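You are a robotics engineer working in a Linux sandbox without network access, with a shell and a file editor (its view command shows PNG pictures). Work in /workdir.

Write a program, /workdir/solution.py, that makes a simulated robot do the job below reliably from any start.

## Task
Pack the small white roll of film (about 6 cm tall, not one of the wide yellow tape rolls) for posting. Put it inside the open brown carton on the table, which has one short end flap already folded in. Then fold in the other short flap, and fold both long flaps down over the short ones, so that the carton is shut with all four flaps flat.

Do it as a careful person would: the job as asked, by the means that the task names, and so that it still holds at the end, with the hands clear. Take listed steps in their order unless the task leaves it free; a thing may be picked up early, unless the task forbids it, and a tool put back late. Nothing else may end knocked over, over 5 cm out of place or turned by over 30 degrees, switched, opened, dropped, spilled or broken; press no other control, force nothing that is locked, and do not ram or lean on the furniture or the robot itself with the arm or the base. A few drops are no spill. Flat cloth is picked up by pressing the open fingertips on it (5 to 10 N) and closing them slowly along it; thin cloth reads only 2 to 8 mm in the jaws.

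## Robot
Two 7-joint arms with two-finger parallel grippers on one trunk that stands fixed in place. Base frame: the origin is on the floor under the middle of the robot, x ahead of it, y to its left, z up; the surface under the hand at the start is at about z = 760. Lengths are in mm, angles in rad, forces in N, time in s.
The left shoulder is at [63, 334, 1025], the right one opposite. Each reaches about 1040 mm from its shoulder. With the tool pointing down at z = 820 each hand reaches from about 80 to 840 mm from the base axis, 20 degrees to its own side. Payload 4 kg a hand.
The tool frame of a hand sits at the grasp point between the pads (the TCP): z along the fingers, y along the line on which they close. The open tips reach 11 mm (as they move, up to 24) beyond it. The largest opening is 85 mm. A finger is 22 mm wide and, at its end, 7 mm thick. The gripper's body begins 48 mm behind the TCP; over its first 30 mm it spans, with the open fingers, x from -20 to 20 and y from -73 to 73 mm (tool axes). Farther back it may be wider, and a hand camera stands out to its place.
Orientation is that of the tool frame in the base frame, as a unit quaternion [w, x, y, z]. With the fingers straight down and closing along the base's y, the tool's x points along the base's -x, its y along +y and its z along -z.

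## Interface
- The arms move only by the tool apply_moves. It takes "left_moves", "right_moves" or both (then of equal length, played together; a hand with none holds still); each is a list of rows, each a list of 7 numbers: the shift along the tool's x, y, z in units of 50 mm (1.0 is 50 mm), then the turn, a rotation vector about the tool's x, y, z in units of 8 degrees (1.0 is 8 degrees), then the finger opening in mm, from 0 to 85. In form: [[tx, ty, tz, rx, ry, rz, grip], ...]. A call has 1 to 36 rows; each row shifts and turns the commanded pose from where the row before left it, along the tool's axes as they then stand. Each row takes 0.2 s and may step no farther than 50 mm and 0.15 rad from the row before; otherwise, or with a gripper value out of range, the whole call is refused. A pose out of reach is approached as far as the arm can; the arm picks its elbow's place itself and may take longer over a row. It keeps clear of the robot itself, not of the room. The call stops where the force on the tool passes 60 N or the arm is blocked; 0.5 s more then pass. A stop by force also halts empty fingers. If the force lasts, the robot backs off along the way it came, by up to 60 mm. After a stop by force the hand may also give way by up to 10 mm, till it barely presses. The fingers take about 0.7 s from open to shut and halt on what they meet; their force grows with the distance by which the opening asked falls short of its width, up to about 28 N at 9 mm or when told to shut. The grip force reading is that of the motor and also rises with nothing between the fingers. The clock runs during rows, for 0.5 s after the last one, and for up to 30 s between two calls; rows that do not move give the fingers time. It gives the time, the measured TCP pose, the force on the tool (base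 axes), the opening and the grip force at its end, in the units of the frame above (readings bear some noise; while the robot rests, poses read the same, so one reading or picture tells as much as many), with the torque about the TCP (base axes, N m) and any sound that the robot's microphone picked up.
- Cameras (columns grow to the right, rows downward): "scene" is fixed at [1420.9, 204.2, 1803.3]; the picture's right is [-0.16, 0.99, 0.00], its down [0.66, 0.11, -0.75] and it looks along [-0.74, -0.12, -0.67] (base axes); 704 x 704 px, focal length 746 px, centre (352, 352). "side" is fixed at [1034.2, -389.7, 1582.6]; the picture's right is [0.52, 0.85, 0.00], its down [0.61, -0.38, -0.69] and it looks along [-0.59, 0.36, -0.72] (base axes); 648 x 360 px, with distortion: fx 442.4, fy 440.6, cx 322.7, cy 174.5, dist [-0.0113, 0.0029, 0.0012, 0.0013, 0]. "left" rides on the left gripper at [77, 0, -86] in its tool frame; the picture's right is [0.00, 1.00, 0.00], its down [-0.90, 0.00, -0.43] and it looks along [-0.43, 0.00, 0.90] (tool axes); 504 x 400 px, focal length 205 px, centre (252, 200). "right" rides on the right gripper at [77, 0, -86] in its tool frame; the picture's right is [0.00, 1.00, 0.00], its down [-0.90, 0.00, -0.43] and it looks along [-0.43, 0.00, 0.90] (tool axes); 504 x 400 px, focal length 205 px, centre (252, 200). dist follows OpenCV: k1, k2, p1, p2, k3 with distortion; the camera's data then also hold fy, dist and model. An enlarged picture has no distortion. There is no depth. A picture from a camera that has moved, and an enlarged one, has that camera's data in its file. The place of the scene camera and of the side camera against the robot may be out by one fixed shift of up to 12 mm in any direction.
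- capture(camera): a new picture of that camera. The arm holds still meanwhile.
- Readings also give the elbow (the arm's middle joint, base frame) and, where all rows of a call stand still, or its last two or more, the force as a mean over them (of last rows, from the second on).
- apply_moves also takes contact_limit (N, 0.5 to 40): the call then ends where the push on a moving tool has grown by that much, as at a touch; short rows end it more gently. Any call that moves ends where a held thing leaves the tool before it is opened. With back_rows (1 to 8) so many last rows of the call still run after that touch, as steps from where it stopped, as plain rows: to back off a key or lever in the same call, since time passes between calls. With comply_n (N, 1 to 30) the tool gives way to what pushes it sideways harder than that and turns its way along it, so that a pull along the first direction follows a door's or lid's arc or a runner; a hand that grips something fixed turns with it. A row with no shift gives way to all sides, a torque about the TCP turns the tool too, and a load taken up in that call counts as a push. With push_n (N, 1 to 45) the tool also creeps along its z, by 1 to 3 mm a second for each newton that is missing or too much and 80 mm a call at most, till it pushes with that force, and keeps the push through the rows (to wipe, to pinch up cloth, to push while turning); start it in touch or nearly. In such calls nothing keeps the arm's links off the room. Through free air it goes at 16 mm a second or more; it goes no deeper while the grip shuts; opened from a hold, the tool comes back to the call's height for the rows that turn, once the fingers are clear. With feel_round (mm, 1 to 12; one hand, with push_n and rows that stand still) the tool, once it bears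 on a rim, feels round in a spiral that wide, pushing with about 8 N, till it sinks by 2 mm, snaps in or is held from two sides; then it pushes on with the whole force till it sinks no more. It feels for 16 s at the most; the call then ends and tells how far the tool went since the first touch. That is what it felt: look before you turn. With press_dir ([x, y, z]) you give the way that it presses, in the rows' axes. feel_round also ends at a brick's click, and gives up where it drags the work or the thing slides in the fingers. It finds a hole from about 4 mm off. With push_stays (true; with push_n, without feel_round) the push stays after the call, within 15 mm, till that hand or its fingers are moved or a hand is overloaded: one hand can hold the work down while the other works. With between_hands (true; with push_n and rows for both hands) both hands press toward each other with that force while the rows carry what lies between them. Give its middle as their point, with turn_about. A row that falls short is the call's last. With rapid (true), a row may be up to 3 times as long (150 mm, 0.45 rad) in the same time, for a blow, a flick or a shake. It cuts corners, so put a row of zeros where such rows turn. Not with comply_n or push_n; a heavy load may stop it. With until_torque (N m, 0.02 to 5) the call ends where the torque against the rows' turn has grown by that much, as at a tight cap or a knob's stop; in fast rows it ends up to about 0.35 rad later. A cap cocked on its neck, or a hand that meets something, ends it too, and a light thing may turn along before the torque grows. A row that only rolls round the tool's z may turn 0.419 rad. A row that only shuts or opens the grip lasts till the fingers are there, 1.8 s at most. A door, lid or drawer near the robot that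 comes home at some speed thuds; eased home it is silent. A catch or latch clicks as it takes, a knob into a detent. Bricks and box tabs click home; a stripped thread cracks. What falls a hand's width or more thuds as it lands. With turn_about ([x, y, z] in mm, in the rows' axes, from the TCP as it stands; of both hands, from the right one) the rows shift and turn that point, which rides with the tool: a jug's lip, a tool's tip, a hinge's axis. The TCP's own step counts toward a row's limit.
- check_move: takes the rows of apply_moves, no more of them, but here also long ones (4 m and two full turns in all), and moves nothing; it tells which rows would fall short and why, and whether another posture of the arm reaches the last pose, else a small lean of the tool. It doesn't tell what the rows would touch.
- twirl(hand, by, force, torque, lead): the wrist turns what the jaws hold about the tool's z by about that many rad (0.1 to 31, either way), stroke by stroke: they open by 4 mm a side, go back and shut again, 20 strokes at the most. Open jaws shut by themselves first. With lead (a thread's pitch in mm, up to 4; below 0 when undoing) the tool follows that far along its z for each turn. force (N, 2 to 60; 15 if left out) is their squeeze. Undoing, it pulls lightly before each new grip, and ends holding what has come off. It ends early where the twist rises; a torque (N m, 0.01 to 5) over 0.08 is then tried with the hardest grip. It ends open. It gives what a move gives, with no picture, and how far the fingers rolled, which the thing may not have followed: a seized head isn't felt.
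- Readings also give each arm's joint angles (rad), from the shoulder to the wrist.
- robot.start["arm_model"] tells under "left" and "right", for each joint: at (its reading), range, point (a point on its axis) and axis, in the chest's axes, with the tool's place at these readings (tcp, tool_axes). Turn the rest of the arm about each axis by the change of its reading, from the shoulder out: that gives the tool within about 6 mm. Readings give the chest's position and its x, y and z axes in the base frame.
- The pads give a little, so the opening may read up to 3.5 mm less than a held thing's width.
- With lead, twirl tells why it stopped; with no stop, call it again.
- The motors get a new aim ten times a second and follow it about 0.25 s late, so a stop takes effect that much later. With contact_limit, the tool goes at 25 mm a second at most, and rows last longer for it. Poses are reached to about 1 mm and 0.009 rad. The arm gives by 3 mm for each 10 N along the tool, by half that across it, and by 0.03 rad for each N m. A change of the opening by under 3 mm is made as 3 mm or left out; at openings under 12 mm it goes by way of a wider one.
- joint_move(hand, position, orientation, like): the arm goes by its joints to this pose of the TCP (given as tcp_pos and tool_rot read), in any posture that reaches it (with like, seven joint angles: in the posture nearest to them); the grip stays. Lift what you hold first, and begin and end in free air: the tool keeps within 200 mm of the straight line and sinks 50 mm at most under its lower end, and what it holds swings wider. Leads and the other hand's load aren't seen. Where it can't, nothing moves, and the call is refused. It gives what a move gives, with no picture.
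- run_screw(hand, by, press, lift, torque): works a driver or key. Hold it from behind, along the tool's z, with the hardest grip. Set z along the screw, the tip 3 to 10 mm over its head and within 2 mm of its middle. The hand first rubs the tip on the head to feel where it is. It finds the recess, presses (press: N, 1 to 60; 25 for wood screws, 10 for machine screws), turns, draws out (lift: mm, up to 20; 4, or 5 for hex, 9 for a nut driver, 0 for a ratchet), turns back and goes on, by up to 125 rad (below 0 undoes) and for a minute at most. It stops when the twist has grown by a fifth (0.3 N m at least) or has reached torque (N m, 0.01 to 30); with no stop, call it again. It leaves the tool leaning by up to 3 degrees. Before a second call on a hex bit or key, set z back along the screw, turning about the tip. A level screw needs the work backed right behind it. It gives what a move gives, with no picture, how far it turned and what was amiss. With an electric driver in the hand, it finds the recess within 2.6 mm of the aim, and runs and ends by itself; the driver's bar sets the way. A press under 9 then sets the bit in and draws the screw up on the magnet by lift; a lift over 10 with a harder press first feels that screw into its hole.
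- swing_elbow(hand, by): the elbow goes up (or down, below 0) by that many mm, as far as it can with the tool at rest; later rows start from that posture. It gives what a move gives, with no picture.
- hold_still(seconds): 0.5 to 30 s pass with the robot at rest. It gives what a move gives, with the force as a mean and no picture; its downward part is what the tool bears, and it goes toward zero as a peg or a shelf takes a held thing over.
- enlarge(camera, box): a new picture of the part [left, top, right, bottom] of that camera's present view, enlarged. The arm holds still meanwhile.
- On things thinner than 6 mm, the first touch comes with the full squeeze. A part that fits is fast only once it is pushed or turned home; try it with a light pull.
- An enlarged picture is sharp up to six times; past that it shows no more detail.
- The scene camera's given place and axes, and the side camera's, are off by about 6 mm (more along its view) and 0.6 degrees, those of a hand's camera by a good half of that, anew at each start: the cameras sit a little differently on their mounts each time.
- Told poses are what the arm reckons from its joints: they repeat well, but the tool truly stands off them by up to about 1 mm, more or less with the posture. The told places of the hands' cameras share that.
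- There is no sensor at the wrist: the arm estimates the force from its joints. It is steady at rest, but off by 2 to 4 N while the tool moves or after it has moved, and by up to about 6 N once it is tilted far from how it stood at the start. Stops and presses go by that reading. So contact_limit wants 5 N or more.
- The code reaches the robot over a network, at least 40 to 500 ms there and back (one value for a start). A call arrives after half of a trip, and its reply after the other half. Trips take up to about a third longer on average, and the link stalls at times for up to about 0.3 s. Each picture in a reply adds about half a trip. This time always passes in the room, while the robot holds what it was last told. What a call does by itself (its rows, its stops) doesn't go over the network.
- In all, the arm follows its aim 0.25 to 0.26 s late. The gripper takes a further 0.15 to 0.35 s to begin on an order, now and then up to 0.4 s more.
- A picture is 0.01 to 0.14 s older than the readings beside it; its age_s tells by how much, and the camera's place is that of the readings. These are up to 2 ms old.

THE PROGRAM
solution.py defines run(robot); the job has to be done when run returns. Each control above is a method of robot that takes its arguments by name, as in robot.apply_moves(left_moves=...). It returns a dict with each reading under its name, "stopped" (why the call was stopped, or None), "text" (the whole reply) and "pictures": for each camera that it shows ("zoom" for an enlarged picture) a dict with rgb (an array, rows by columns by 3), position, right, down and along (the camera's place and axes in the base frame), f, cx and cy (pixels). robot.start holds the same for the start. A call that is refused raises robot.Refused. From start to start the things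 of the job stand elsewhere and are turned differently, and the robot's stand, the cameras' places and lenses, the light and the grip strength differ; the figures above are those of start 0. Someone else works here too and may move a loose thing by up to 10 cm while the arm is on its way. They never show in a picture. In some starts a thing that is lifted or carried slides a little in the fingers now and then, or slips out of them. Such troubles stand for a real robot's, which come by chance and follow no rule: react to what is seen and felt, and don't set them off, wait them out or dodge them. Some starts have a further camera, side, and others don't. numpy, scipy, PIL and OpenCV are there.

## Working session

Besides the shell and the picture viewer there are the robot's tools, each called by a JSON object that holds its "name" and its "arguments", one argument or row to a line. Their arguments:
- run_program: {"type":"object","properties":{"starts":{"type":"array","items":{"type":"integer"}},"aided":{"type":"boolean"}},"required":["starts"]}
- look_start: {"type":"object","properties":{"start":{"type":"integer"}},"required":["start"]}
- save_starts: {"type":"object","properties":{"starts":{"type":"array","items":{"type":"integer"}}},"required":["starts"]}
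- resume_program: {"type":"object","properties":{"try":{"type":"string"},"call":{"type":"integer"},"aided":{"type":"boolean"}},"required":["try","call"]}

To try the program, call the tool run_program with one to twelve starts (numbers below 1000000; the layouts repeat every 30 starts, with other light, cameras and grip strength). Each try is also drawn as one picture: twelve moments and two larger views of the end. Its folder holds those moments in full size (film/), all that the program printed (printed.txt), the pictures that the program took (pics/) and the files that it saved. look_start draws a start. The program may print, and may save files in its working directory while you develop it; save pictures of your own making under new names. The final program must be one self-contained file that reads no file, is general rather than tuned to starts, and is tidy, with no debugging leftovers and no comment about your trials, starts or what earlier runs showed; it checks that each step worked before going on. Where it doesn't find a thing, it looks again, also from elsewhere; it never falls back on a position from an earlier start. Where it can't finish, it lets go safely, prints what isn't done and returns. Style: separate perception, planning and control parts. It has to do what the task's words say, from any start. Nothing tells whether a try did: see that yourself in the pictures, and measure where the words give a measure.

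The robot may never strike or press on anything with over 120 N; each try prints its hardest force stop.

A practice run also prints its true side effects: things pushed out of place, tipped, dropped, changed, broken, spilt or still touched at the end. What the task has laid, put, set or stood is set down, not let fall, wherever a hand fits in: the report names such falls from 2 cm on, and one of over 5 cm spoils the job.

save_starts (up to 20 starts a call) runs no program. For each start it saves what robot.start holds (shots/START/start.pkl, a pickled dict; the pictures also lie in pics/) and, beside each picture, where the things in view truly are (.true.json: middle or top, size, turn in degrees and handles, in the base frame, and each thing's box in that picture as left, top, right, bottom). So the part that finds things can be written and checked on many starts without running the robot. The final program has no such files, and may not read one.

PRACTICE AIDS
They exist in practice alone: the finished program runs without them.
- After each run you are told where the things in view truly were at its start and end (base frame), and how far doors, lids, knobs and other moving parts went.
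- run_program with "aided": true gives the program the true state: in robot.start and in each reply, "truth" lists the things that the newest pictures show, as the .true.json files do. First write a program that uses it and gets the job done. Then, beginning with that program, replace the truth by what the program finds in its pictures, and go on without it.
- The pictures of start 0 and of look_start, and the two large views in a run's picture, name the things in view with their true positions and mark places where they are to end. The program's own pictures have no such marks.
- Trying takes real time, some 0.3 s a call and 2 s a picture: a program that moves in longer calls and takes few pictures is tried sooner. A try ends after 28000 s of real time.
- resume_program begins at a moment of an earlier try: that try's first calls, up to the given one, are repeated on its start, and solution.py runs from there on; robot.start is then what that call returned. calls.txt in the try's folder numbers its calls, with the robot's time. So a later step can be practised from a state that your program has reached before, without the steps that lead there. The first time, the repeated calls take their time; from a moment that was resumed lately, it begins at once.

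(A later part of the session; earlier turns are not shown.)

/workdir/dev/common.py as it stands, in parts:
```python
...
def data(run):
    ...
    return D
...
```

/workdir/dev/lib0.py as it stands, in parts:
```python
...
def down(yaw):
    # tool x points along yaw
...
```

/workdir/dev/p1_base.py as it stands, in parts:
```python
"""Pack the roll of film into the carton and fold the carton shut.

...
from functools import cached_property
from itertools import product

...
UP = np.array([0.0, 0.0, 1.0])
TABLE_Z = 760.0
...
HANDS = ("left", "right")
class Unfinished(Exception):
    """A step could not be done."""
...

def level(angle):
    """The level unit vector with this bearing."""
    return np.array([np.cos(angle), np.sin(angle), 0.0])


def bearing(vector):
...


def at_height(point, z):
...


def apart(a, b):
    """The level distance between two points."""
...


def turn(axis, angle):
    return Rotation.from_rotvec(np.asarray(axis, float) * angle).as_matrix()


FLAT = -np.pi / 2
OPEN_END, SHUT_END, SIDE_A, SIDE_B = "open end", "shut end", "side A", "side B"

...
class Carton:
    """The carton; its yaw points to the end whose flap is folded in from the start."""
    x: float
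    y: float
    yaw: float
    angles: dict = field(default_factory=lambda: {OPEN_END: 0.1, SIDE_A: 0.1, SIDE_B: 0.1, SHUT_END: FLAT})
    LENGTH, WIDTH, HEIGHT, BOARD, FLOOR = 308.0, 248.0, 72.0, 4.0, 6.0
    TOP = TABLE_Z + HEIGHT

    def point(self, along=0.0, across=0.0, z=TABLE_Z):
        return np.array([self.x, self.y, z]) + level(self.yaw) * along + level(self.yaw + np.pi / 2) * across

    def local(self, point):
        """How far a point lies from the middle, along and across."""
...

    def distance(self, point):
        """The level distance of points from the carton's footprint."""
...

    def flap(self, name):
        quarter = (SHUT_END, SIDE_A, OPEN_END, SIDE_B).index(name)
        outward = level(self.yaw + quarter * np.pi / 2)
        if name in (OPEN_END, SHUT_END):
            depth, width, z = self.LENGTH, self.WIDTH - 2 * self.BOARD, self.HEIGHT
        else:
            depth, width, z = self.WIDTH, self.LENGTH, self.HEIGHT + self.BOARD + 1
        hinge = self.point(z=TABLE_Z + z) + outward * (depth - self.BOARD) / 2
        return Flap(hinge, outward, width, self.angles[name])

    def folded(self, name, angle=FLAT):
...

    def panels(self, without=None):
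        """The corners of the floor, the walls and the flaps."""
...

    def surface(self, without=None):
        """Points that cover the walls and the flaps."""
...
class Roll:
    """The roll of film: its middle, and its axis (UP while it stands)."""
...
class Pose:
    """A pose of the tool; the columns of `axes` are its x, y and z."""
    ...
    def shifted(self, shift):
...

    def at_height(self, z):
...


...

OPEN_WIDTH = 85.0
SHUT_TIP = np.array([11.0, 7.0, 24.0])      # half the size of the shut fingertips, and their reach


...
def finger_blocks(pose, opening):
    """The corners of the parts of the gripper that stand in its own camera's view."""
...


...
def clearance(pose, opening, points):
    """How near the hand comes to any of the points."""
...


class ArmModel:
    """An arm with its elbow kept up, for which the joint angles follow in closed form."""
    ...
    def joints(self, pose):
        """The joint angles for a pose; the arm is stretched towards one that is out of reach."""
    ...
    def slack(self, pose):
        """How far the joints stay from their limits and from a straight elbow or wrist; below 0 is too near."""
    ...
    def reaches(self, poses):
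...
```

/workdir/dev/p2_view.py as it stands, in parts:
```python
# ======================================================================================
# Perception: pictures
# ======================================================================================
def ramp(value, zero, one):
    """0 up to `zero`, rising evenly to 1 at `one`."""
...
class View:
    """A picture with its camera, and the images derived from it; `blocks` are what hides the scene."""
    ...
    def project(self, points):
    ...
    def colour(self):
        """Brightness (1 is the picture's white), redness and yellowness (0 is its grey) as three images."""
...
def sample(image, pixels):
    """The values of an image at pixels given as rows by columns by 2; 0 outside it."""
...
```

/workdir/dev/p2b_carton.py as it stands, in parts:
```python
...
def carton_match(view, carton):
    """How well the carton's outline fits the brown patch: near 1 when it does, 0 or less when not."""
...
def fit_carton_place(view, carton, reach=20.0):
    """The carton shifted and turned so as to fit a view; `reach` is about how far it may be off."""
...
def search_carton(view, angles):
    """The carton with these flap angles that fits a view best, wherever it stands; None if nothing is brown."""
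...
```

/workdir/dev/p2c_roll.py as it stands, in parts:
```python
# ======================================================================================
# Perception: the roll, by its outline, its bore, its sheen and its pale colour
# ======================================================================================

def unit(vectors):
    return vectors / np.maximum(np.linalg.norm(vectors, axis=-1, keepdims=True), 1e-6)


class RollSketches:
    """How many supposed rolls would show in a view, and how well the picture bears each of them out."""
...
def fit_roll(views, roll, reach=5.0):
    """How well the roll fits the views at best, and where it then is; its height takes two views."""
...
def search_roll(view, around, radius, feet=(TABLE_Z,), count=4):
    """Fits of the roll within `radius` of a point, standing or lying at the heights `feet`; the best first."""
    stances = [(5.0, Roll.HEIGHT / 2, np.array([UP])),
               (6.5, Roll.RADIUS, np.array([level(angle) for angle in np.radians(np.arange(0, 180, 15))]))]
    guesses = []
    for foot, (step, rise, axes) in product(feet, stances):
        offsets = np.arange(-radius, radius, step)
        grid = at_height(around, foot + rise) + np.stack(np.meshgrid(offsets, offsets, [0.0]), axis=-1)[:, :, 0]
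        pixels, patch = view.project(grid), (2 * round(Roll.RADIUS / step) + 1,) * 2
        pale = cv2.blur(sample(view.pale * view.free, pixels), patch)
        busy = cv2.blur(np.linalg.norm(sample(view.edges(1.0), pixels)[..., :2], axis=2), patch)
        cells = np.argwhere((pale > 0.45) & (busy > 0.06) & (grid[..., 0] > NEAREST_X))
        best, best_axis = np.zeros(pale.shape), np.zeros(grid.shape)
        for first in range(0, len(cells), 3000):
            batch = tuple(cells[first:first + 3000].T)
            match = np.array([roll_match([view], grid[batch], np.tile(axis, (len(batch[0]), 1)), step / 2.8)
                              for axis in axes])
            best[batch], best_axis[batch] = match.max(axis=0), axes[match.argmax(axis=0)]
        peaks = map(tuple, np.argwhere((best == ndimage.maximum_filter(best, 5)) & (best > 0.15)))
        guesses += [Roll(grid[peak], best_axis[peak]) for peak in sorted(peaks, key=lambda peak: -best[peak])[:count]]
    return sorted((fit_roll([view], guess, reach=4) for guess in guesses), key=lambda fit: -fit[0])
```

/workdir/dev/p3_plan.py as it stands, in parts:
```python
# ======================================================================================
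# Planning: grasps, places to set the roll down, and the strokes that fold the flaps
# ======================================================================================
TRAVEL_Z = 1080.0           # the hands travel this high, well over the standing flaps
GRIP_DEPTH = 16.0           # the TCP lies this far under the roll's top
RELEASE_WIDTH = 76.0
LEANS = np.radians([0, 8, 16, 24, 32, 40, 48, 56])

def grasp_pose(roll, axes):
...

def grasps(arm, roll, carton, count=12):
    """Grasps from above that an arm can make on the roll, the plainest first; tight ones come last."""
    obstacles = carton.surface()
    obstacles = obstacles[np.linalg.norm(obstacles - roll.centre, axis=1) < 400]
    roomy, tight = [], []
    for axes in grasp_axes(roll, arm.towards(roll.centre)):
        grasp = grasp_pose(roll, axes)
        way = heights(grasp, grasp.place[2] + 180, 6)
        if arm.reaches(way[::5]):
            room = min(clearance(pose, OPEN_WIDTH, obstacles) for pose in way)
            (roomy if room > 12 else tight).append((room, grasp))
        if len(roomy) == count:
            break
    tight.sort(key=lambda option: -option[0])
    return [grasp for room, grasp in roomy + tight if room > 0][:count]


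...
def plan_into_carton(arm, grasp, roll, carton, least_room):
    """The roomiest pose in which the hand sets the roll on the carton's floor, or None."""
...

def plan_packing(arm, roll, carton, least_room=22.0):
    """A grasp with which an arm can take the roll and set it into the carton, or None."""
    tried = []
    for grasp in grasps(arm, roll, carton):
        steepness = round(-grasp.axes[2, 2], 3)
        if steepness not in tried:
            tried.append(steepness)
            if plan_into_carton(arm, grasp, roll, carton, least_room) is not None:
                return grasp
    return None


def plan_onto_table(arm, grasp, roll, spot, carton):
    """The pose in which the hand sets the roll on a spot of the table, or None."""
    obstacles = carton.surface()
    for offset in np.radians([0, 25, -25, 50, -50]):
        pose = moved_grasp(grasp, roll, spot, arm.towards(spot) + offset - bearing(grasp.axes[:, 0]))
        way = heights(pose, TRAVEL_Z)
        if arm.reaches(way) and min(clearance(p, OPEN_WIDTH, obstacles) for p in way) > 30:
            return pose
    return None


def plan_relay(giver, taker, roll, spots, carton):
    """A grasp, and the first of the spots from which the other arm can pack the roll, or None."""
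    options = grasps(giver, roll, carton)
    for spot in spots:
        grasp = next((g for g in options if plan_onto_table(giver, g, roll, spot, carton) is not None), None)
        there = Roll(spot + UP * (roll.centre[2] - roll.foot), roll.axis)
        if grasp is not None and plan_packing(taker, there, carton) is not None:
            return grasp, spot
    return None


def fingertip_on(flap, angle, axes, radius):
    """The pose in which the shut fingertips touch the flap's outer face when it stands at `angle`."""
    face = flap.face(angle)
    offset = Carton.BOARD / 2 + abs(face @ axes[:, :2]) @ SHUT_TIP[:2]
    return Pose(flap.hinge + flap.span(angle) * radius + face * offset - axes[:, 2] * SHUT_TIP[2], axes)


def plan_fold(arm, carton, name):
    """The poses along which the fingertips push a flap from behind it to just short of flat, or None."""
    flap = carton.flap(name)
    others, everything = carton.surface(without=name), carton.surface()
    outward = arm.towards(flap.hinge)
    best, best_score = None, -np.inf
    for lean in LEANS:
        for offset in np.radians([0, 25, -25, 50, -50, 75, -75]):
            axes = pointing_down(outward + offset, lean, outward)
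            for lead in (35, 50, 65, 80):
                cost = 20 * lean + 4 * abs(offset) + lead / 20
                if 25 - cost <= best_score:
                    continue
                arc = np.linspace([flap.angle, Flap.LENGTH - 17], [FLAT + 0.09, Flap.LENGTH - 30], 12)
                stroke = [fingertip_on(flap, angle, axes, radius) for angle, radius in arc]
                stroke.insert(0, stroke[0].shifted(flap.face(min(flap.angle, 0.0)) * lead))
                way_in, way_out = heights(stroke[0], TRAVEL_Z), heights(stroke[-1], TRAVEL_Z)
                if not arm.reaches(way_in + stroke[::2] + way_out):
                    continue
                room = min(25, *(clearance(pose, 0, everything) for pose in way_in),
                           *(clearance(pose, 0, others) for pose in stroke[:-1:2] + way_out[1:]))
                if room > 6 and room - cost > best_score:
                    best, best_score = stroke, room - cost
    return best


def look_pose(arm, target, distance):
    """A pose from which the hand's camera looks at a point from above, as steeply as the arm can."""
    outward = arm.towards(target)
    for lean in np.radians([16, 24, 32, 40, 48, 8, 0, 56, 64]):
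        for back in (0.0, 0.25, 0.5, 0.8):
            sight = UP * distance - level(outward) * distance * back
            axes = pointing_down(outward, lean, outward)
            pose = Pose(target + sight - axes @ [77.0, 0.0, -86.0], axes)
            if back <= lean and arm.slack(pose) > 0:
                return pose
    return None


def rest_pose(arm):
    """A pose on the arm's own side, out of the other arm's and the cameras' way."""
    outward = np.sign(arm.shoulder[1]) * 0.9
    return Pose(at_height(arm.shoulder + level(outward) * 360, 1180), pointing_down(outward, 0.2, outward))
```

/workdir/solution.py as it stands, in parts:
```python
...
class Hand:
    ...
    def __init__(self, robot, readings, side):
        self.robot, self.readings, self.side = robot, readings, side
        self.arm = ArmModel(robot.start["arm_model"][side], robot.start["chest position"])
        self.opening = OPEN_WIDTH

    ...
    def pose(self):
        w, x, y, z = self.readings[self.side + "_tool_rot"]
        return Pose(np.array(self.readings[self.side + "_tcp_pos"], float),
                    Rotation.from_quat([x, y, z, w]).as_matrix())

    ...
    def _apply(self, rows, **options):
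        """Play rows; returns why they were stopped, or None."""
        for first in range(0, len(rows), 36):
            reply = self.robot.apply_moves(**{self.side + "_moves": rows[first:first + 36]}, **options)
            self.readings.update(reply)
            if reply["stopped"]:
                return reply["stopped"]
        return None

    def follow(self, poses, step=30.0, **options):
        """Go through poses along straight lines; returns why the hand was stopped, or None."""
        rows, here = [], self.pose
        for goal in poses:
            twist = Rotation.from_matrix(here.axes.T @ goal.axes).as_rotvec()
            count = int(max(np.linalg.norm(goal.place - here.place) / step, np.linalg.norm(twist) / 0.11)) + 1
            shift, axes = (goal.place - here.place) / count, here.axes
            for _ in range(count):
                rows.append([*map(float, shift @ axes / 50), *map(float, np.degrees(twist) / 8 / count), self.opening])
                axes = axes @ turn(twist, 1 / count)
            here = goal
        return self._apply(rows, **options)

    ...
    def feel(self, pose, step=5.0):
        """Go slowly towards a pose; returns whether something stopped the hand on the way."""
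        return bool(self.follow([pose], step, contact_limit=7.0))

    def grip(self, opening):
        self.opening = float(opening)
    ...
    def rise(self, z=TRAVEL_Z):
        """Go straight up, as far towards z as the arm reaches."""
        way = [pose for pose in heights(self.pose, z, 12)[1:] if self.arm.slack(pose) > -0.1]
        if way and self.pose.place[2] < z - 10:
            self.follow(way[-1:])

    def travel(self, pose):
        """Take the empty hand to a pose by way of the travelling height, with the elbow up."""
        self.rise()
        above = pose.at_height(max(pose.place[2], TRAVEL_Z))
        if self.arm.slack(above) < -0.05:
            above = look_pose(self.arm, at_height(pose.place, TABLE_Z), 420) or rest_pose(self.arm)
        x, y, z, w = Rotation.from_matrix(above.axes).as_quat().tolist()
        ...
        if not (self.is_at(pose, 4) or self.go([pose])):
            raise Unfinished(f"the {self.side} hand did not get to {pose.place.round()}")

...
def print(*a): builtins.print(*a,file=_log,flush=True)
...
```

```bash
cd /workdir/dev; python - <<'E'
s=open('p1_base.py').read()
s=s.replace('''    def flap(self, name):''','''    def holds(self, roll):
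        """Whether the roll rests on the floor inside."""
        along, across = self.local(roll.centre)
        return abs(along) < self.LENGTH / 2 - 15 and abs(across) < self.WIDTH / 2 - 15 and roll.foot < TABLE_Z + 28

    def is_flat(self, name):
        return self.angles[name] < FLAT + 0.1

    def flap(self, name):''')
s=s.replace('''OPEN_WIDTH = 85.0
''','''OPEN_WIDTH = 85.0
CAMERA = np.array([77.0, 0.0, -86.0])       # the hand's camera in the tool frame
''')
s=s.replace("default_factory=lambda: {OPEN_END: 0.1, SIDE_A: 0.1, SIDE_B: 0.1, SHUT_END: FLAT})","default_factory=lambda: {SHUT_END: FLAT, OPEN_END: 0.1, SIDE_A: 0.1, SIDE_B: 0.1})")
s=s.replace('''OPEN_END, SHUT_END, SIDE_A, SIDE_B = "open end", "shut end", "side A", "side B"''','''SHUT_END, OPEN_END, SIDE_A, SIDE_B = "first short flap", "second short flap", "first long flap", "second long flap"''')
s=s.replace('''def turn(axis, angle):''','''def unit(vectors):
    return vectors / np.maximum(np.linalg.norm(vectors, axis=-1, keepdims=True), 1e-6)


def turn(axis, angle):''')
s=s.replace('''def level(angle):''','''def level(angle):''')
open('p1_base.py','w').write(s)

s=open('p2c_roll.py').read()
s=s.replace('''def unit(vectors):
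    return vectors / np.maximum(np.linalg.norm(vectors, axis=-1, keepdims=True), 1e-6)


''','')
s=s.replace('''        offsets = np.arange(-radius, radius, step)
        grid = at_height(around, foot + rise) + np.stack(np.meshgrid(offsets, offsets, [0.0]), axis=-1)[:, :, 0]
''','''        grid = level_grid(at_height(around, foot + rise), radius, step)
''')
s+='''
def support_under(roll, carton):
    """The height of the table or of the part of the carton that the roll rests on; None if it is neither."""
    heights = (TABLE_Z + Carton.FLOOR, Carton.TOP + 2) if carton.distance(roll.centre) == 0 else (TABLE_Z + 1,)
    return next((z for z in heights if abs(roll.foot - z) < 14), None)


def settled(roll, carton):
    """The roll at the exact height of what it rests on, where that is known."""
    support = support_under(roll, carton)
    return roll if support is None else Roll(roll.centre + UP * (support - roll.foot), roll.axis)


def best_of_pair(views, guesses, carton):
    """The best fit of the roll to two views; a fit at an odd height counts for less."""
    fits = [fit_roll(views, guess, reach=6) for guess in guesses]
    fits = [(match - 0.08 * (support_under(roll, carton) is None), roll) for match, roll in fits]
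    return max(fits, key=lambda fit: fit[0])


def track_roll(views, roll):
    """The roll in the last of some views, if it is still about where it was; else None."""
    match, now = fit_roll(views[-1:], roll)
    if len(views) > 1:
        joint_match, joint = fit_roll(views, now, reach=3)
        match, now = max((match - 0.08, now), (joint_match, joint), key=lambda fit: fit[0])
    return now if match > (0.36 if roll.stands else 0.2) else None


def bare_spots(view, around, carton):
    """Spots of bare table near a point, with room for the roll and a hand; the roomiest first."""
    step = 5.0
    grid = level_grid(at_height(around, TABLE_Z), 330, step)
    pixels = view.project(grid)
    light = sample(view.colour[0], pixels)
    taken = 1 - sample(view.pale * view.free, pixels) * ramp(light, 0.45, 0.62)
    marked = ramp(ndimage.gaussian_gradient_magnitude(light, 0.8), 0.006, 0.02)

    def share(image, radius):
        disc = cv2.getStructuringElement(cv2.MORPH_ELLIPSE, (2 * round(radius / step) + 1,) * 2)
        return cv2.filter2D(np.float32(image), -1, np.float32(disc / disc.sum()), borderType=cv2.BORDER_REPLICATE)

    cost = 3 * share(taken, 80) + share(taken, 150) + share(marked, 40) + np.linalg.norm(grid - around, axis=2) / 2000
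    usable = (share(taken, 45) < 0.2) & (carton.distance(grid) > 85)
    spots = []
    for spot in grid[usable][np.argsort(cost[usable])]:
        if len(spots) < 40 and all(apart(spot, other) > 28 for other in spots):
            spots.append(spot)
    return spots

'''
s=s.replace("# Perception: the roll, by its outline, its bore, its sheen and its pale colour","# Perception: the roll, by its outline, bore, sheen and pale colour; bare table to set it on")
open('p2c_roll.py','w').write(s)

s=open('p2_view.py').read()
s+='''
def level_grid(middle, radius, step):
    """A level square of points about a middle, as rows by columns by 3."""
    offsets = np.arange(-radius, radius, step)
    return middle + np.stack(np.meshgrid(offsets, offsets, [0.0]), axis=-1)[:, :, 0]

'''
open('p2_view.py','w').write(s)

s=open('p3_plan.py').read()
s=s.replace('''def grasps(arm, roll, carton, count=12):
    """Grasps from above that an arm can make on the roll, the plainest first; tight ones come last."""''','''def grasps(arm, roll, carton, failed=(), count=12):
    """Grasps that an arm can make on the roll, unlike the `failed` ones; the plainest first, tight ones last."""''')
s=s.replace("        if arm.reaches(way[::5]):","        if all(abs(axes[:, 1] @ other.axes[:, 1]) < 0.85 for other in failed) and arm.reaches(way[::5]):")
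s=s.replace("def plan_packing(arm, roll, carton, least_room=22.0):","def plan_packing(arm, roll, carton, failed=()):")
s=s.replace("    for grasp in grasps(arm, roll, carton):","    for grasp in grasps(arm, roll, carton, failed):")
s=s.replace("if plan_into_carton(arm, grasp, roll, carton, least_room) is not None:","if plan_into_carton(arm, grasp, roll, carton, least_room=20) is not None:")
s=s.replace("def plan_relay(giver, taker, roll, spots, carton):","def plan_relay(giver, taker, roll, spots, carton, failed=()):").replace("options = grasps(giver, roll, carton)","options = grasps(giver, roll, carton, failed)")
s=s.replace("axes @ [77.0, 0.0, -86.0]","axes @ CAMERA")
s=s.replace('''def fingertip_on(''','''def carrying_height(start, goal, carton):
    """The least height at which the hand takes the roll from one pose to another, clear of the carton."""
    obstacles = carton.surface()
    for z in np.arange(max(start.place[2], goal.place[2]) + 100, TRAVEL_Z, 15):
        way = [Pose(at_height(place, z), axes) for place in np.linspace(start.place, goal.place, 12)
               for axes in (start.axes, goal.axes)]
        below = obstacles[obstacles[:, 2] > z - 85, :2]
        if all(clearance(pose, RELEASE_WIDTH, obstacles) > 25
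               and np.linalg.norm(below - pose.place[:2], axis=1).min(initial=99) > 60 for pose in way):
            return z
    return TRAVEL_Z


def fingertip_on(''')
s=s.replace('''def rest_pose(arm):''','''def second_look(arm, first, roll, carton):
    """A pose beside the first, from which the camera sees the roll from another side; if it lies, its end."""
    eye = first.place + first.axes @ CAMERA
    obstacles = carton.surface() - roll.centre
    best, best_merit = first, 0.0
    for angle, length in product(np.radians(np.arange(0, 360, 22.5)), (60, 110, 170)):
        sight = at_height(level(angle) * length, eye[2] - roll.centre[2])
        pose = first.shifted(roll.centre + sight - eye)
        x, y, z = -sight @ pose.axes
        off_line = obstacles - np.outer(np.maximum(obstacles @ unit(sight), 0), unit(sight))
        merit = min(apart(pose.place, first.place), 130) + abs(sight @ roll.axis) * (not roll.stands)
        merit += 12 * min(np.linalg.norm(off_line[obstacles[:, 2] > 25], axis=1).min(initial=40), 40)
        if merit > best_merit and -0.58 < x / z < 0.16 and abs(y / z) < 0.7 and arm.slack(pose) > 0:
            best, best_merit = pose, merit
    return best


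def rest_pose(arm):''')
s=s.replace("# Planning: grasps, places to set the roll down, and the strokes that fold the flaps","\x00").replace("\x00","# Planning: grasps, places to set the roll down, strokes that fold the flaps, viewpoints")
open('p3_plan.py','w').write('\n'+s if not s.startswith('\n') else s)
E
cat > p4_ctl.py <<'E'

# ======================================================================================
# Control: one hand
# ======================================================================================

class Hand:
    """The motions of one arm and its gripper, and its camera."""

    def __init__(self, robot, readings, side):
        self.robot, self.readings, self.side = robot, readings, side
        self.arm = ArmModel(robot.start["arm_model"][side], robot.start["chest position"])
        self.opening = OPEN_WIDTH

    @property
    def pose(self):
        w, x, y, z = self.readings[self.side + "_tool_rot"]
        return Pose(np.array(self.readings[self.side + "_tcp_pos"], float),
                    Rotation.from_quat([x, y, z, w]).as_matrix())

    @property
    def width(self):
        return self.readings[self.side + "_width"]

    @property
    def holds_roll(self):
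        return self.opening == GRIP_WIDTH and 2 * Roll.RADIUS - 8 < self.width < Roll.HEIGHT + 8

    def is_at(self, pose, within):
        here = self.pose
        twist = Rotation.from_matrix(here.axes.T @ pose.axes).magnitude()
        return np.linalg.norm(here.place - pose.place) < within and twist < 0.02 + within / 200

    def view(self):
        blocks = finger_blocks(self.pose, self.width)
        if self.holds_roll:
            blocks.append(self.pose.place + np.array(list(product((-33, 33), (-33, 33), (-20, 55)))) @ self.pose.axes.T)
        return View(self.robot.capture(camera=self.side)["pictures"][self.side], blocks)

    def _apply(self, rows, **options):
        """Play rows; returns why they were stopped, or None."""
        for first in range(0, len(rows), 36):
            reply = self.robot.apply_moves(**{self.side + "_moves": rows[first:first + 36]}, **options)
            self.readings.update(reply)
            if reply["stopped"]:
                return reply["stopped"]
        return None

    def follow(self, poses, step=30.0, **options):
        """Go through poses along straight lines; returns why the hand was stopped, or None."""
        rows, here = [], self.pose
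        for goal in poses:
            twist = Rotation.from_matrix(here.axes.T @ goal.axes).as_rotvec()
            count = int(max(np.linalg.norm(goal.place - here.place) / step, np.linalg.norm(twist) / 0.11)) + 1
            shift, axes = (goal.place - here.place) / count, here.axes
            for _ in range(count):
                rows.append([*map(float, shift @ axes / 50), *map(float, np.degrees(twist) / 8 / count), self.opening])
                axes = axes @ turn(twist, 1 / count)
            here = goal
        return self._apply(rows, **options)

    def go(self, pose, step=30.0):
        """Go to a pose through free air; returns whether the hand got there."""
        stopped = self.follow([pose], step)
        if not stopped and not self.is_at(pose, 4) and self.is_at(pose, 25):
            stopped = self.follow([pose], 10)
        return not stopped and self.is_at(pose, 7)

    def feel(self, pose, step=5.0):
        """Go slowly towards a pose; returns whether something stopped the hand on the way.

        The force reading drifts, so a stop counts only if a second push gets no farther.
        """
        stopped_at = None
        for _ in range(6):
            if not self.follow([pose], step, contact_limit=7.0):
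                return False
            if stopped_at is not None and np.linalg.norm(self.pose.place - stopped_at) < 3:
                break
            stopped_at, step = self.pose.place, 2.0
        return True

    def grip(self, opening):
        self.opening = float(opening)
        self._apply([[0.0] * 6 + [self.opening]] * 3)

    def rise(self, z=TRAVEL_Z):
        """Go straight up, as far towards z as the arm reaches."""
        way = [pose for pose in heights(self.pose, z, 12)[1:] if self.arm.slack(pose) > -0.1]
        if way and self.pose.place[2] < z - 10:
            self.follow(way[-1:])

    def travel(self, pose):
        """Take the empty hand to a pose by way of the travelling height, with the elbow up."""
        if self.is_at(pose, 4):
            return
        self.rise()
        above = pose.at_height(max(pose.place[2], TRAVEL_Z))
        if self.arm.slack(above) < -0.05:
            above = look_pose(self.arm, at_height(pose.place, TABLE_Z), 420) or rest_pose(self.arm)
        x, y, z, w = Rotation.from_matrix(above.axes).as_quat().tolist()
        try:
            self.readings.update(self.robot.joint_move(hand=self.side, position=above.place.tolist(),
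                                                       orientation=[w, x, y, z], like=self.arm.joints(above).tolist()))
        except self.robot.Refused:
            self.go(above)
        if not self.is_at(above, 25) or not (self.is_at(pose, 4) or self.go(pose)):
            raise Unfinished(f"the {self.side} hand did not get to {pose.place.round()}")

    def rest(self):
        if not self.is_at(rest_pose(self.arm), 25):
            self.travel(rest_pose(self.arm))


class Hands:
    """Both hands; one works while the other rests."""

    def __init__(self, robot):
        readings = dict(robot.start)
        self.both = [Hand(robot, readings, side) for side in HANDS]

    def other(self, hand):
        return self.both[hand is self.both[0]]

    def nearest_first(self, point):
        return sorted(self.both, key=lambda hand: apart(hand.arm.shoulder, point))

    def bring(self, hand, pose):
        self.other(hand).rest()
        hand.travel(pose)

    def rest(self):
        for hand in sorted(self.both, key=lambda hand: -abs(hand.pose.place[1])):
            hand.rest()


# ======================================================================================
# Control: looking for things
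# ======================================================================================

SURE_MATCH, LIKELY_MATCH = 0.56, 0.42


class Scout:
    """Takes the cameras to where they are needed, and keeps track of the carton."""

    def __init__(self, robot, hands):
        self.robot, self.hands = robot, hands
        self.fixed_cameras = [name for name in ("scene", "side") if name in robot.start["pictures"]]
        self.carton = None

    def far_views(self):
        self.hands.rest()
        return [View(self.robot.capture(camera=name)["pictures"][name]) for name in self.fixed_cameras]

    def hand_over(self, point, distance):
        """Bring the nearest hand's camera over a point; returns that hand, or None if none gets there."""
        for hand in self.hands.nearest_first(point):
            pose = look_pose(hand.arm, point, distance)
            if pose is not None:
                self.hands.bring(hand, pose)
                if hand.opening != OPEN_WIDTH:
                    hand.grip(OPEN_WIDTH)
                return hand
        return None

    def sweep(self):
        """Views of the whole table within reach, each with the point that it looks at."""
        for y, x in product((0, 300, -300, 600, -600), (480, 780)):
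            point = np.array([x, y, TABLE_Z])
            hand = self.hand_over(point, 430)
            if hand is not None:
                yield point, hand.view()

    def carton_guesses(self, far_views):
        if self.carton is not None:
            yield self.carton
        angles = (self.carton or Carton(0, 0, 0)).angles
        for view in chain(far_views, (view for _, view in self.sweep())):
            guess = search_carton(view, angles)
            if guess is not None and carton_match(view, guess) > 0.7:
                yield guess

    def measure_carton(self):
        """Find where the carton stands and how its flaps are."""
        far_views = self.far_views()
        for guess in self.carton_guesses(far_views):
            for _ in range(2):
                hand = self.hand_over(guess.point(z=Carton.TOP), 420)
                seen = hand and measure_carton(guess, hand.view(), far_views)
                if seen is None:
                    break
                if apart(seen.point(), guess.point()) < 50:
                    self.carton = seen
                    return
                guess = seen
        raise Unfinished("the carton was not found")

    def carton_moved(self, hand):
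        """Whether a hand over the carton sees it somewhere else than where it was."""
        view = hand.view()
        now = fit_carton_place(view, self.carton, reach=40)
        return (carton_match(view, now) - carton_match(view, self.carton) > 0.04
                and max(np.linalg.norm(now.panels()[0] - self.carton.panels()[0], axis=1)) > 18)

    def inspect(self, point, radius):
        """Look for the roll near a point, closely and from two sides; returns the match and the roll."""
        hand = self.hand_over(at_height(point, TABLE_Z + 30), 320)
        if hand is None:
            return 0.0, None
        first = hand.view()
        fits = search_roll(first, point, radius, feet=TABLE_Z + np.array([0, 38, 75]), count=3)
        if not fits or fits[0][0] < 0.3:
            return 0.0, None
        hand.go(second_look(hand.arm, hand.pose, fits[0][1], self.carton))
        return best_of_pair([first, hand.view()], [roll for _, roll in fits[:8]], self.carton)

    def roll_leads(self, last_seen):
        """Places where the roll may be, each with how far off it may be; the likeliest first."""
        if last_seen is not None:
            yield last_seen, 160
        fits = [fit for view in self.far_views() for fit in search_roll(view, np.array([450.0, 0, 0]), 750)]
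        for match, roll in sorted(fits, key=lambda fit: -fit[0])[:5]:
            if match > 0.36:
                yield roll.centre, 100
        yield self.carton.point(-50), 130
        for point, view in self.sweep():
            for match, roll in search_roll(view, point, 220)[:2]:
                if match > 0.4:
                    yield roll.centre, 70

    def find_roll(self, last_seen=None):
        best_match, best, looked = LIKELY_MATCH, None, []
        for point, radius in self.roll_leads(last_seen):
            if all(apart(point, other) > 40 for other in looked):
                looked.append(point)
                match, roll = self.inspect(point, radius)
                if match > SURE_MATCH:
                    return roll
                if match > best_match:
                    best_match, best = match, roll
        if best is None:
            raise Unfinished("the roll of film was not found")
        return best

    def relay_spots(self):
        """Lists of bare spots between the arms, each from another viewpoint."""
        for x, y in ((600, -40), (780, -120), (450, 40)):
            point = np.array([x, y, TABLE_Z])
            hand = self.hand_over(point, 430)
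            if hand is not None:
                yield bare_spots(hand.view(), point, self.carton)


# ======================================================================================
# Control: the job
# ======================================================================================

class Job:
    """Packs the roll and folds the flaps, checking each step and doing it again where it failed."""

    def __init__(self, robot):
        self.robot = robot
        self.hands = Hands(robot)
        self.scout = Scout(robot, self.hands)
        self.failed_grasps = []
        self.taken_at = None
        self.packed = False

    @property
    def carton(self):
        return self.scout.carton

    def choose_grasp(self, roll):
        """A hand, its grasp, and the spot by way of which the roll goes (None: straight into the carton)."""
        for hand in self.hands.nearest_first(self.carton.point()):
            grasp = plan_packing(hand.arm, roll, self.carton, self.failed_grasps)
            if grasp is not None:
                return hand, grasp, None
        taker = self.hands.nearest_first(self.carton.point())[0]
        for spots in self.scout.relay_spots():
            for hand in self.hands.nearest_first(roll.centre):
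                plan = plan_relay(hand.arm, taker.arm, roll, spots, self.carton, self.failed_grasps)
                if plan is not None:
                    return hand, *plan
        if not self.failed_grasps:
            raise Unfinished("there is no way to take the roll from where it is")
        self.failed_grasps = []
        return self.choose_grasp(roll)

    def take(self, hand, roll, axes):
        """Close in on the roll by sight and grip it; returns the roll as gripped, or None."""
        def grasp(gap=0.0):
            return grasp_pose(settled(roll, self.carton), axes).shifted(UP * gap)

        self.hands.bring(hand, grasp(170))
        hand.grip(OPEN_WIDTH)
        views = [hand.view()]
        roll = track_roll(views, roll)
        if roll is None or not hand.go(grasp(65)):
            return None
        roll = track_roll(views + [hand.view()], roll)
        if roll is None or not hand.go(grasp(55)):
            return None
        hand.feel(grasp())
        now = track_roll([hand.view()], roll)
        if now is None or apart(now.centre, roll.centre) > 9:
            return None
        if hand.is_at(grasp(), 8):
            hand.grip(GRIP_WIDTH)
        if not hand.holds_roll:
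            self.failed_grasps.append(grasp())
            return None
        self.failed_grasps, self.taken_at = [], hand.pose
        return settled(roll, self.carton)

    def carry(self, hand, poses):
        """Take the held roll through poses; returns whether the hand still holds it."""
        for pose in poses:
            for _ in range(3):
                arrived = hand.go(pose, step=22)
                if not arrived:
                    hand.grip(GRIP_WIDTH)
                if arrived or not hand.holds_roll or abs(np.array(hand.readings[hand.side + "_force"])).max() > 20:
                    break
            if not hand.holds_roll:
                return False
            if not arrived:
                raise Unfinished("the hand was blocked while it carried the roll")
        return True

    def set_down(self, hand, pose):
        """Lower the roll till it bears on what is below, and let go; returns whether it was held till then."""
        if not self.carry(hand, [pose.shifted(UP * 55)]):
            return False
        touched = hand.feel(pose.shifted(-UP * 25), step=3)
        hand.grip(GRIP_WIDTH)
        if not hand.holds_roll:
            return False
        if not touched:
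            raise Unfinished("there was nothing to set the roll on")
        hand.grip(RELEASE_WIDTH)
        hand.go(hand.pose.shifted(UP * 70), step=15)
        return True

    def deliver(self, hand, roll, spot):
        """Bring the held roll to a spot or, with none, into the carton; returns whether it was set down."""
        grasp = hand.pose
        for _ in range(3):
            goal = (plan_into_carton(hand.arm, grasp, roll, self.carton, least_room=10) if spot is None
                    else plan_onto_table(hand.arm, grasp, roll, spot, self.carton, least_room=15))
            if goal is None:
                break
            z = max(carrying_height(grasp, goal, self.carton), hand.pose.place[2])
            if not self.carry(hand, [hand.pose.at_height(z), goal.at_height(z)]):
                return False
            if spot is not None or not self.scout.carton_moved(hand):
                return self.set_down(hand, goal)
            break
        self.put_back(hand)
        return False

    def put_back(self, hand):
        z = max(carrying_height(hand.pose, self.taken_at, self.carton), hand.pose.place[2])
        if self.carry(hand, [hand.pose.at_height(z), self.taken_at.at_height(z)]):
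            self.set_down(hand, self.taken_at)

    def pack_roll(self):
        self.scout.measure_carton()
        last_seen = None
        for _ in range(12):
            roll = self.scout.find_roll(last_seen)
            if self.carton.holds(roll):
                self.packed = True
                return
            hand, grasp, spot = self.choose_grasp(settled(roll, self.carton))
            held = self.take(hand, roll, grasp.axes)
            if held is None:
                last_seen = roll.centre
                hand.grip(OPEN_WIDTH)
                continue
            delivered = self.deliver(hand, held, spot)
            last_seen = hand.pose.place
            if not delivered:
                self.scout.measure_carton()
        raise Unfinished("the roll could not be brought into the carton")

    def fold(self, name):
        """Push a flap over and press it home; the height of the touch tells how flat it lies."""
        for hand in self.hands.nearest_first(self.carton.point()):
            stroke = plan_fold(hand.arm, self.carton, name)
            if stroke is not None:
                break
        else:
            raise Unfinished(f"no hand can reach the {name}")
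        hand.grip(0)
        self.hands.bring(hand, stroke[0].at_height(TRAVEL_Z))
        if self.scout.carton_moved(hand) or hand.feel(stroke[0]):
            return
        if hand.follow(stroke[1:], step=5, contact_limit=15.0):
            return
        home = fingertip_on(self.carton.flap(name), FLAT, stroke[-1].axes, PRESS_RADIUS)
        if hand.feel(home.shifted(-UP * 12), step=2):
            rise = max(hand.pose.place[2] - home.place[2], 0.0)
            self.scout.carton = self.carton.folded(name, FLAT + rise / PRESS_RADIUS)

    def flaps_up(self):
        return [name for name in (SHUT_END, OPEN_END, SIDE_A, SIDE_B) if not self.carton.is_flat(name)]

    def shut_carton(self):
        for _ in range(9):
            self.scout.measure_carton()
            flaps = self.flaps_up()
            if not flaps:
                return
            if flaps[0] in (SHUT_END, OPEN_END) and not {SIDE_A, SIDE_B} <= set(flaps):
                raise Unfinished("a long flap is down while a short one is not")
            self.fold(flaps[0])
        raise Unfinished("the flaps did not stay flat")

    def not_done(self):
        left = [] if self.packed else ["put the roll into the carton"]
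        return left + ["fold the " + name for name in (self.flaps_up() if self.carton else (OPEN_END, SIDE_A, SIDE_B))]

    def withdraw(self):
        """Set down what is still held, and take the hands clear."""
        for hand in self.hands.both:
            if hand.holds_roll:
                self.put_back(hand)
        self.hands.rest()


def run(robot):
    job = Job(robot)
    try:
        job.pack_roll()
        job.shut_carton()
        print("The roll is packed and the carton is shut.")
    except (Unfinished, robot.Refused) as trouble:
        print(f"Stopped: {trouble}. Not done: {'; '.join(job.not_done())}.")
    try:
        job.withdraw()
    except (Unfinished, robot.Refused) as trouble:
        print(f"The hands could not be taken clear: {trouble}.")
E
python - <<'E'
s=open('/workdir/dev/p3_plan.py').read()
s=s.replace("RELEASE_WIDTH = 76.0\n","GRIP_WIDTH, RELEASE_WIDTH = 40.0, 76.0\nPRESS_RADIUS = 91.0         # a flap is pressed home this far from its crease\n").replace("Flap.LENGTH - 30]","PRESS_RADIUS]")
s=s.replace("def plan_onto_table(arm, grasp, roll, spot, carton):","def plan_onto_table(arm, grasp, roll, spot, carton, least_room=30.0):").replace("for p in way) > 30:","for p in way) > least_room:")
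open('/workdir/dev/p3_plan.py','w').write(s)
E
sed -i 's/^from itertools import product/from itertools import chain, product/' p1_base.py
cat > spy.py <<'E'

import pickle,builtins,time as _time
_log=open('log.txt','w')
def log(*a): builtins.print(*a,file=_log,flush=True)
np.set_printoptions(precision=1,suppress=True,linewidth=200)
def _fmt(o):
    if isinstance(o,Roll): return f"Roll{o.centre}{'S' if o.stands else 'L%d'%np.degrees(bearing(o.axis))}"
    if isinstance(o,Carton): return f"Carton({o.x:.0f},{o.y:.0f},{np.degrees(o.yaw):.0f},{np.degrees(list(o.angles.values())).round()})"
    if isinstance(o,Pose): return f"Pose{o.place.round()}lean{np.degrees(np.arccos(-o.axes[2,2].clip(-1,1))):.0f}"
    if isinstance(o,Hand): return o.side
    if isinstance(o,(list,tuple)): return '['+', '.join(_fmt(x) for x in o[:4])+']'
    if isinstance(o,float): return f'{o:.2f}'
    return str(o)
_tag=['start']
def _wrap(owner,name):
    f=getattr(owner,name) if owner else globals()[name]
    def g(*a,**k):
        t=_time.process_time()
        if owner: _tag.append(name)
        try: r=f(*a,**k)
        finally:
            if owner: _tag.pop()
        log(f'{name} -> {_fmt(r)} ({_time.process_time()-t:.1f}s)');return r
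    if owner: setattr(owner,name,g)
    else: globals()[name]=g
for _n in('measure_carton','search_roll','best_of_pair','track_roll','bare_spots','carrying_height','plan_fold'): _wrap(None,_n)
for _n in('carton_moved','inspect','find_roll','measure_carton'): _wrap(Scout,_n)
for _n in('choose_grasp','take','deliver','set_down','fold','put_back'): _wrap(Job,_n)
class Spy:
    def __init__(s,r): s.r=r;s.start=r.start;s.Refused=r.Refused;s.truth={};s.n=0;s.data=[];s.note(r.start,'start',{})
    def note(s,o,name,kw):
        now={t['name']:t for t in o.get('truth',[]) or []};s.truth.update(now)
        r=now.get('white film roll')
        if name in('apply_moves','joint_move'):
            h=kw.get('hand') or ('left' if 'left_moves' in kw else 'right')
            log('     ',s.n,name[:5],o['time_s'],h,o[h+'_tcp_pos'],'w',o[h+'_width'],o[h+'_finger_force'],'F',o[h+'_force'],(r['centre'],r['tilt']) if r else '',(o['stopped'] or '')[:70],[l[:80] for l in o['text'].split('\n') if not l.startswith(('left','right','chest','time','stopped'))] or '')
        for c,p in (o.get('pictures') or {}).items():
            if name=='capture': log('     ',s.n,'pic',c,len(s.data),(r['centre'],r['tilt'],r['yaw']) if r else '')
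            s.data.append(dict(n=s.n,cam=kw.get('camera',c),pic={**p,'rgb':cv2.imencode('.png',p['rgb'])[1]},truth=dict(s.truth),fresh=list(now),tag=_tag[-1],width=o.get(c+'_width')))
    def __getattr__(s,name):
        def f(**kw):
            s.n+=1;o=getattr(s.r,name)(**kw);s.note(o,name,kw);return o
        return f
_run=run
def run(robot):
    robot=Spy(robot)
    try: _run(robot)
    finally:
        with open('data.pkl','wb') as f: pickle.dump(robot.data,f)
E
cat > build.sh <<'E'
cd /workdir/dev; cat p1_base.py p2_view.py p2b_carton.py p2c_roll.py p3_plan.py p4_ctl.py $1 > ../solution.py; python -m py_compile ../solution.py && wc -l ../solution.py
E
sh build.sh spy.py
```

```text
1291 ../solution.py
```

{"name": "run_program", "arguments": {
  "starts": [0,10],
  "aided": true
}}

```text
start 0: the program ran to its end; ended at 220 s after 93 calls; force stops 0; side effects: none; picture: runs/009_start0/film.png
truly, at the start (base frame, mm): white film roll middle [678.0, 415.0, 792.0], turned -90.0 degrees; mailer carton middle [407.0, -222.0, 796.0], turned 118.0 degrees; mailer carton left flap middle [483.0, -362.0, 893.0], turned to 7.0 degrees (shut -90.0, open 60.0); mailer carton front flap middle [520.0, -161.0, 897.0], turned to 6.0 degrees (shut -90.0, open 60.0); mailer carton back flap middle [296.0, -282.0, 898.0], turned to 4.0 degrees (shut -90.0, open 60.0); mailer carton right flap middle [364.0, -142.0, 832.0], turned to -90.0 degrees (shut -90.0, open 60.0); shipping label middle [505.0, 115.0, 761.0], its own corners [[464.0, 52.0, 761.0], [540.0, 48.0, 761.0], [546.0, 178.0, 761.0], [470.0, 182.0, 761.0]], 100% lying open; dispatch pad middle [370.0, 130.0, 764.0], turned -94.0 degrees
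truly, at the end (base frame, mm): white film roll middle [401.0, -262.0, 797.0], turned -159.0 degrees; mailer carton middle [407.0, -222.0, 796.0], turned 119.0 degrees; mailer carton left flap middle [451.0, -302.0, 832.0], turned to -90.0 degrees (shut -90.0, open 60.0); mailer carton front flap middle [461.0, -193.0, 837.0], turned to -90.0 degrees (shut -90.0, open 60.0); mailer carton back flap middle [353.0, -251.0, 837.0], turned to -90.0 degrees (shut -90.0, open 60.0); yellow parcel tape middle [336.0, 434.0, 784.0], turned -90.0 degrees; white ballpoint pen middle [382.0, 491.0, 766.0], turned -93.0 degrees; black divider board middle [472.0, 397.0, 835.0], turned -111.0 degrees
truly, parts that move: mailer carton left flap turns from -90 (shut) to 60 (open) degrees: 7 at the start, -90 to 7 on the way, -90 at the end; mailer carton front flap turns from -90 (shut) to 60 (open) degrees: 6 at the start, -90 to 6.1 on the way, -90 at the end; mailer carton back flap turns from -90 (shut) to 60 (open) degrees: 4 at the start, -90 to 4 on the way, -90 at the end; mailer carton right flap turns from -90 (shut) to 60 (open) degrees: -90 at the start, -90 to -90 on the way, -90 at the end; stapler arm turns from 0 (shut) to 9 (open) degrees: -0 at the start, -0 to -0 on the way, -0 at the end
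The roll is packed and the carton is shut.

start 10: the program ran to its end; ended at 299 s after 123 calls; force stops 0; side effects: none; picture: runs/009_start10/film.png
truly, at the start (base frame, mm): white film roll middle [828.0, 215.0, 792.0], turned -90.0 degrees; mailer carton middle [503.0, -357.0, 796.0], turned -93.0 degrees; mailer carton left flap middle [512.0, -198.0, 893.0], turned to 7.0 degrees (shut -90.0, open 60.0); mailer carton front flap middle [375.0, -349.0, 897.0], turned to 6.0 degrees (shut -90.0, open 60.0); mailer carton back flap middle [629.0, -364.0, 898.0], turned to 4.0 degrees (shut -90.0, open 60.0); mailer carton right flap middle [498.0, -448.0, 832.0], turned to -90.0 degrees (shut -90.0, open 60.0); yellow parcel tape middle [486.0, 234.0, 784.0], turned -90.0 degrees; white ballpoint pen middle [532.0, 291.0, 766.0], turned -93.0 degrees; black divider board middle [622.0, 197.0, 835.0], turned -111.0 degrees; mat grip pack middle [619.0, 235.0, 776.0], turned -93.0 degrees; amber parcel tape middle [468.0, 129.0, 782.0], turned -90.0 degrees
truly, at the end (base frame, mm): white film roll middle [505.0, -305.0, 797.0], turned 162.0 degrees; mailer carton middle [503.0, -357.0, 796.0], turned -93.0 degrees; mailer carton left flap middle [509.0, -266.0, 832.0], turned to -90.0 degrees (shut -90.0, open 60.0); mailer carton front flap middle [442.0, -353.0, 837.0], turned to -90.0 degrees (shut -90.0, open 60.0); mailer carton back flap middle [565.0, -361.0, 837.0], turned to -90.0 degrees (shut -90.0, open 60.0); mailer carton right flap middle [498.0, -448.0, 832.0], turned to -90.0 degrees (shut -90.0, open 60.0)
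truly, parts that move: mailer carton left flap turns from -90 (shut) to 60 (open) degrees: 7 at the start, -90 to 7 on the way, -90 at the end; mailer carton front flap turns from -90 (shut) to 60 (open) degrees: 6 at the start, -90 to 6.1 on the way, -90 at the end; mailer carton back flap turns from -90 (shut) to 60 (open) degrees: 4 at the start, -90 to 4 on the way, -90 at the end; mailer carton right flap turns from -90 (shut) to 60 (open) degrees: -90 at the start, -90 to -90 on the way, -90 at the end
The roll is packed and the carton is shut.
```

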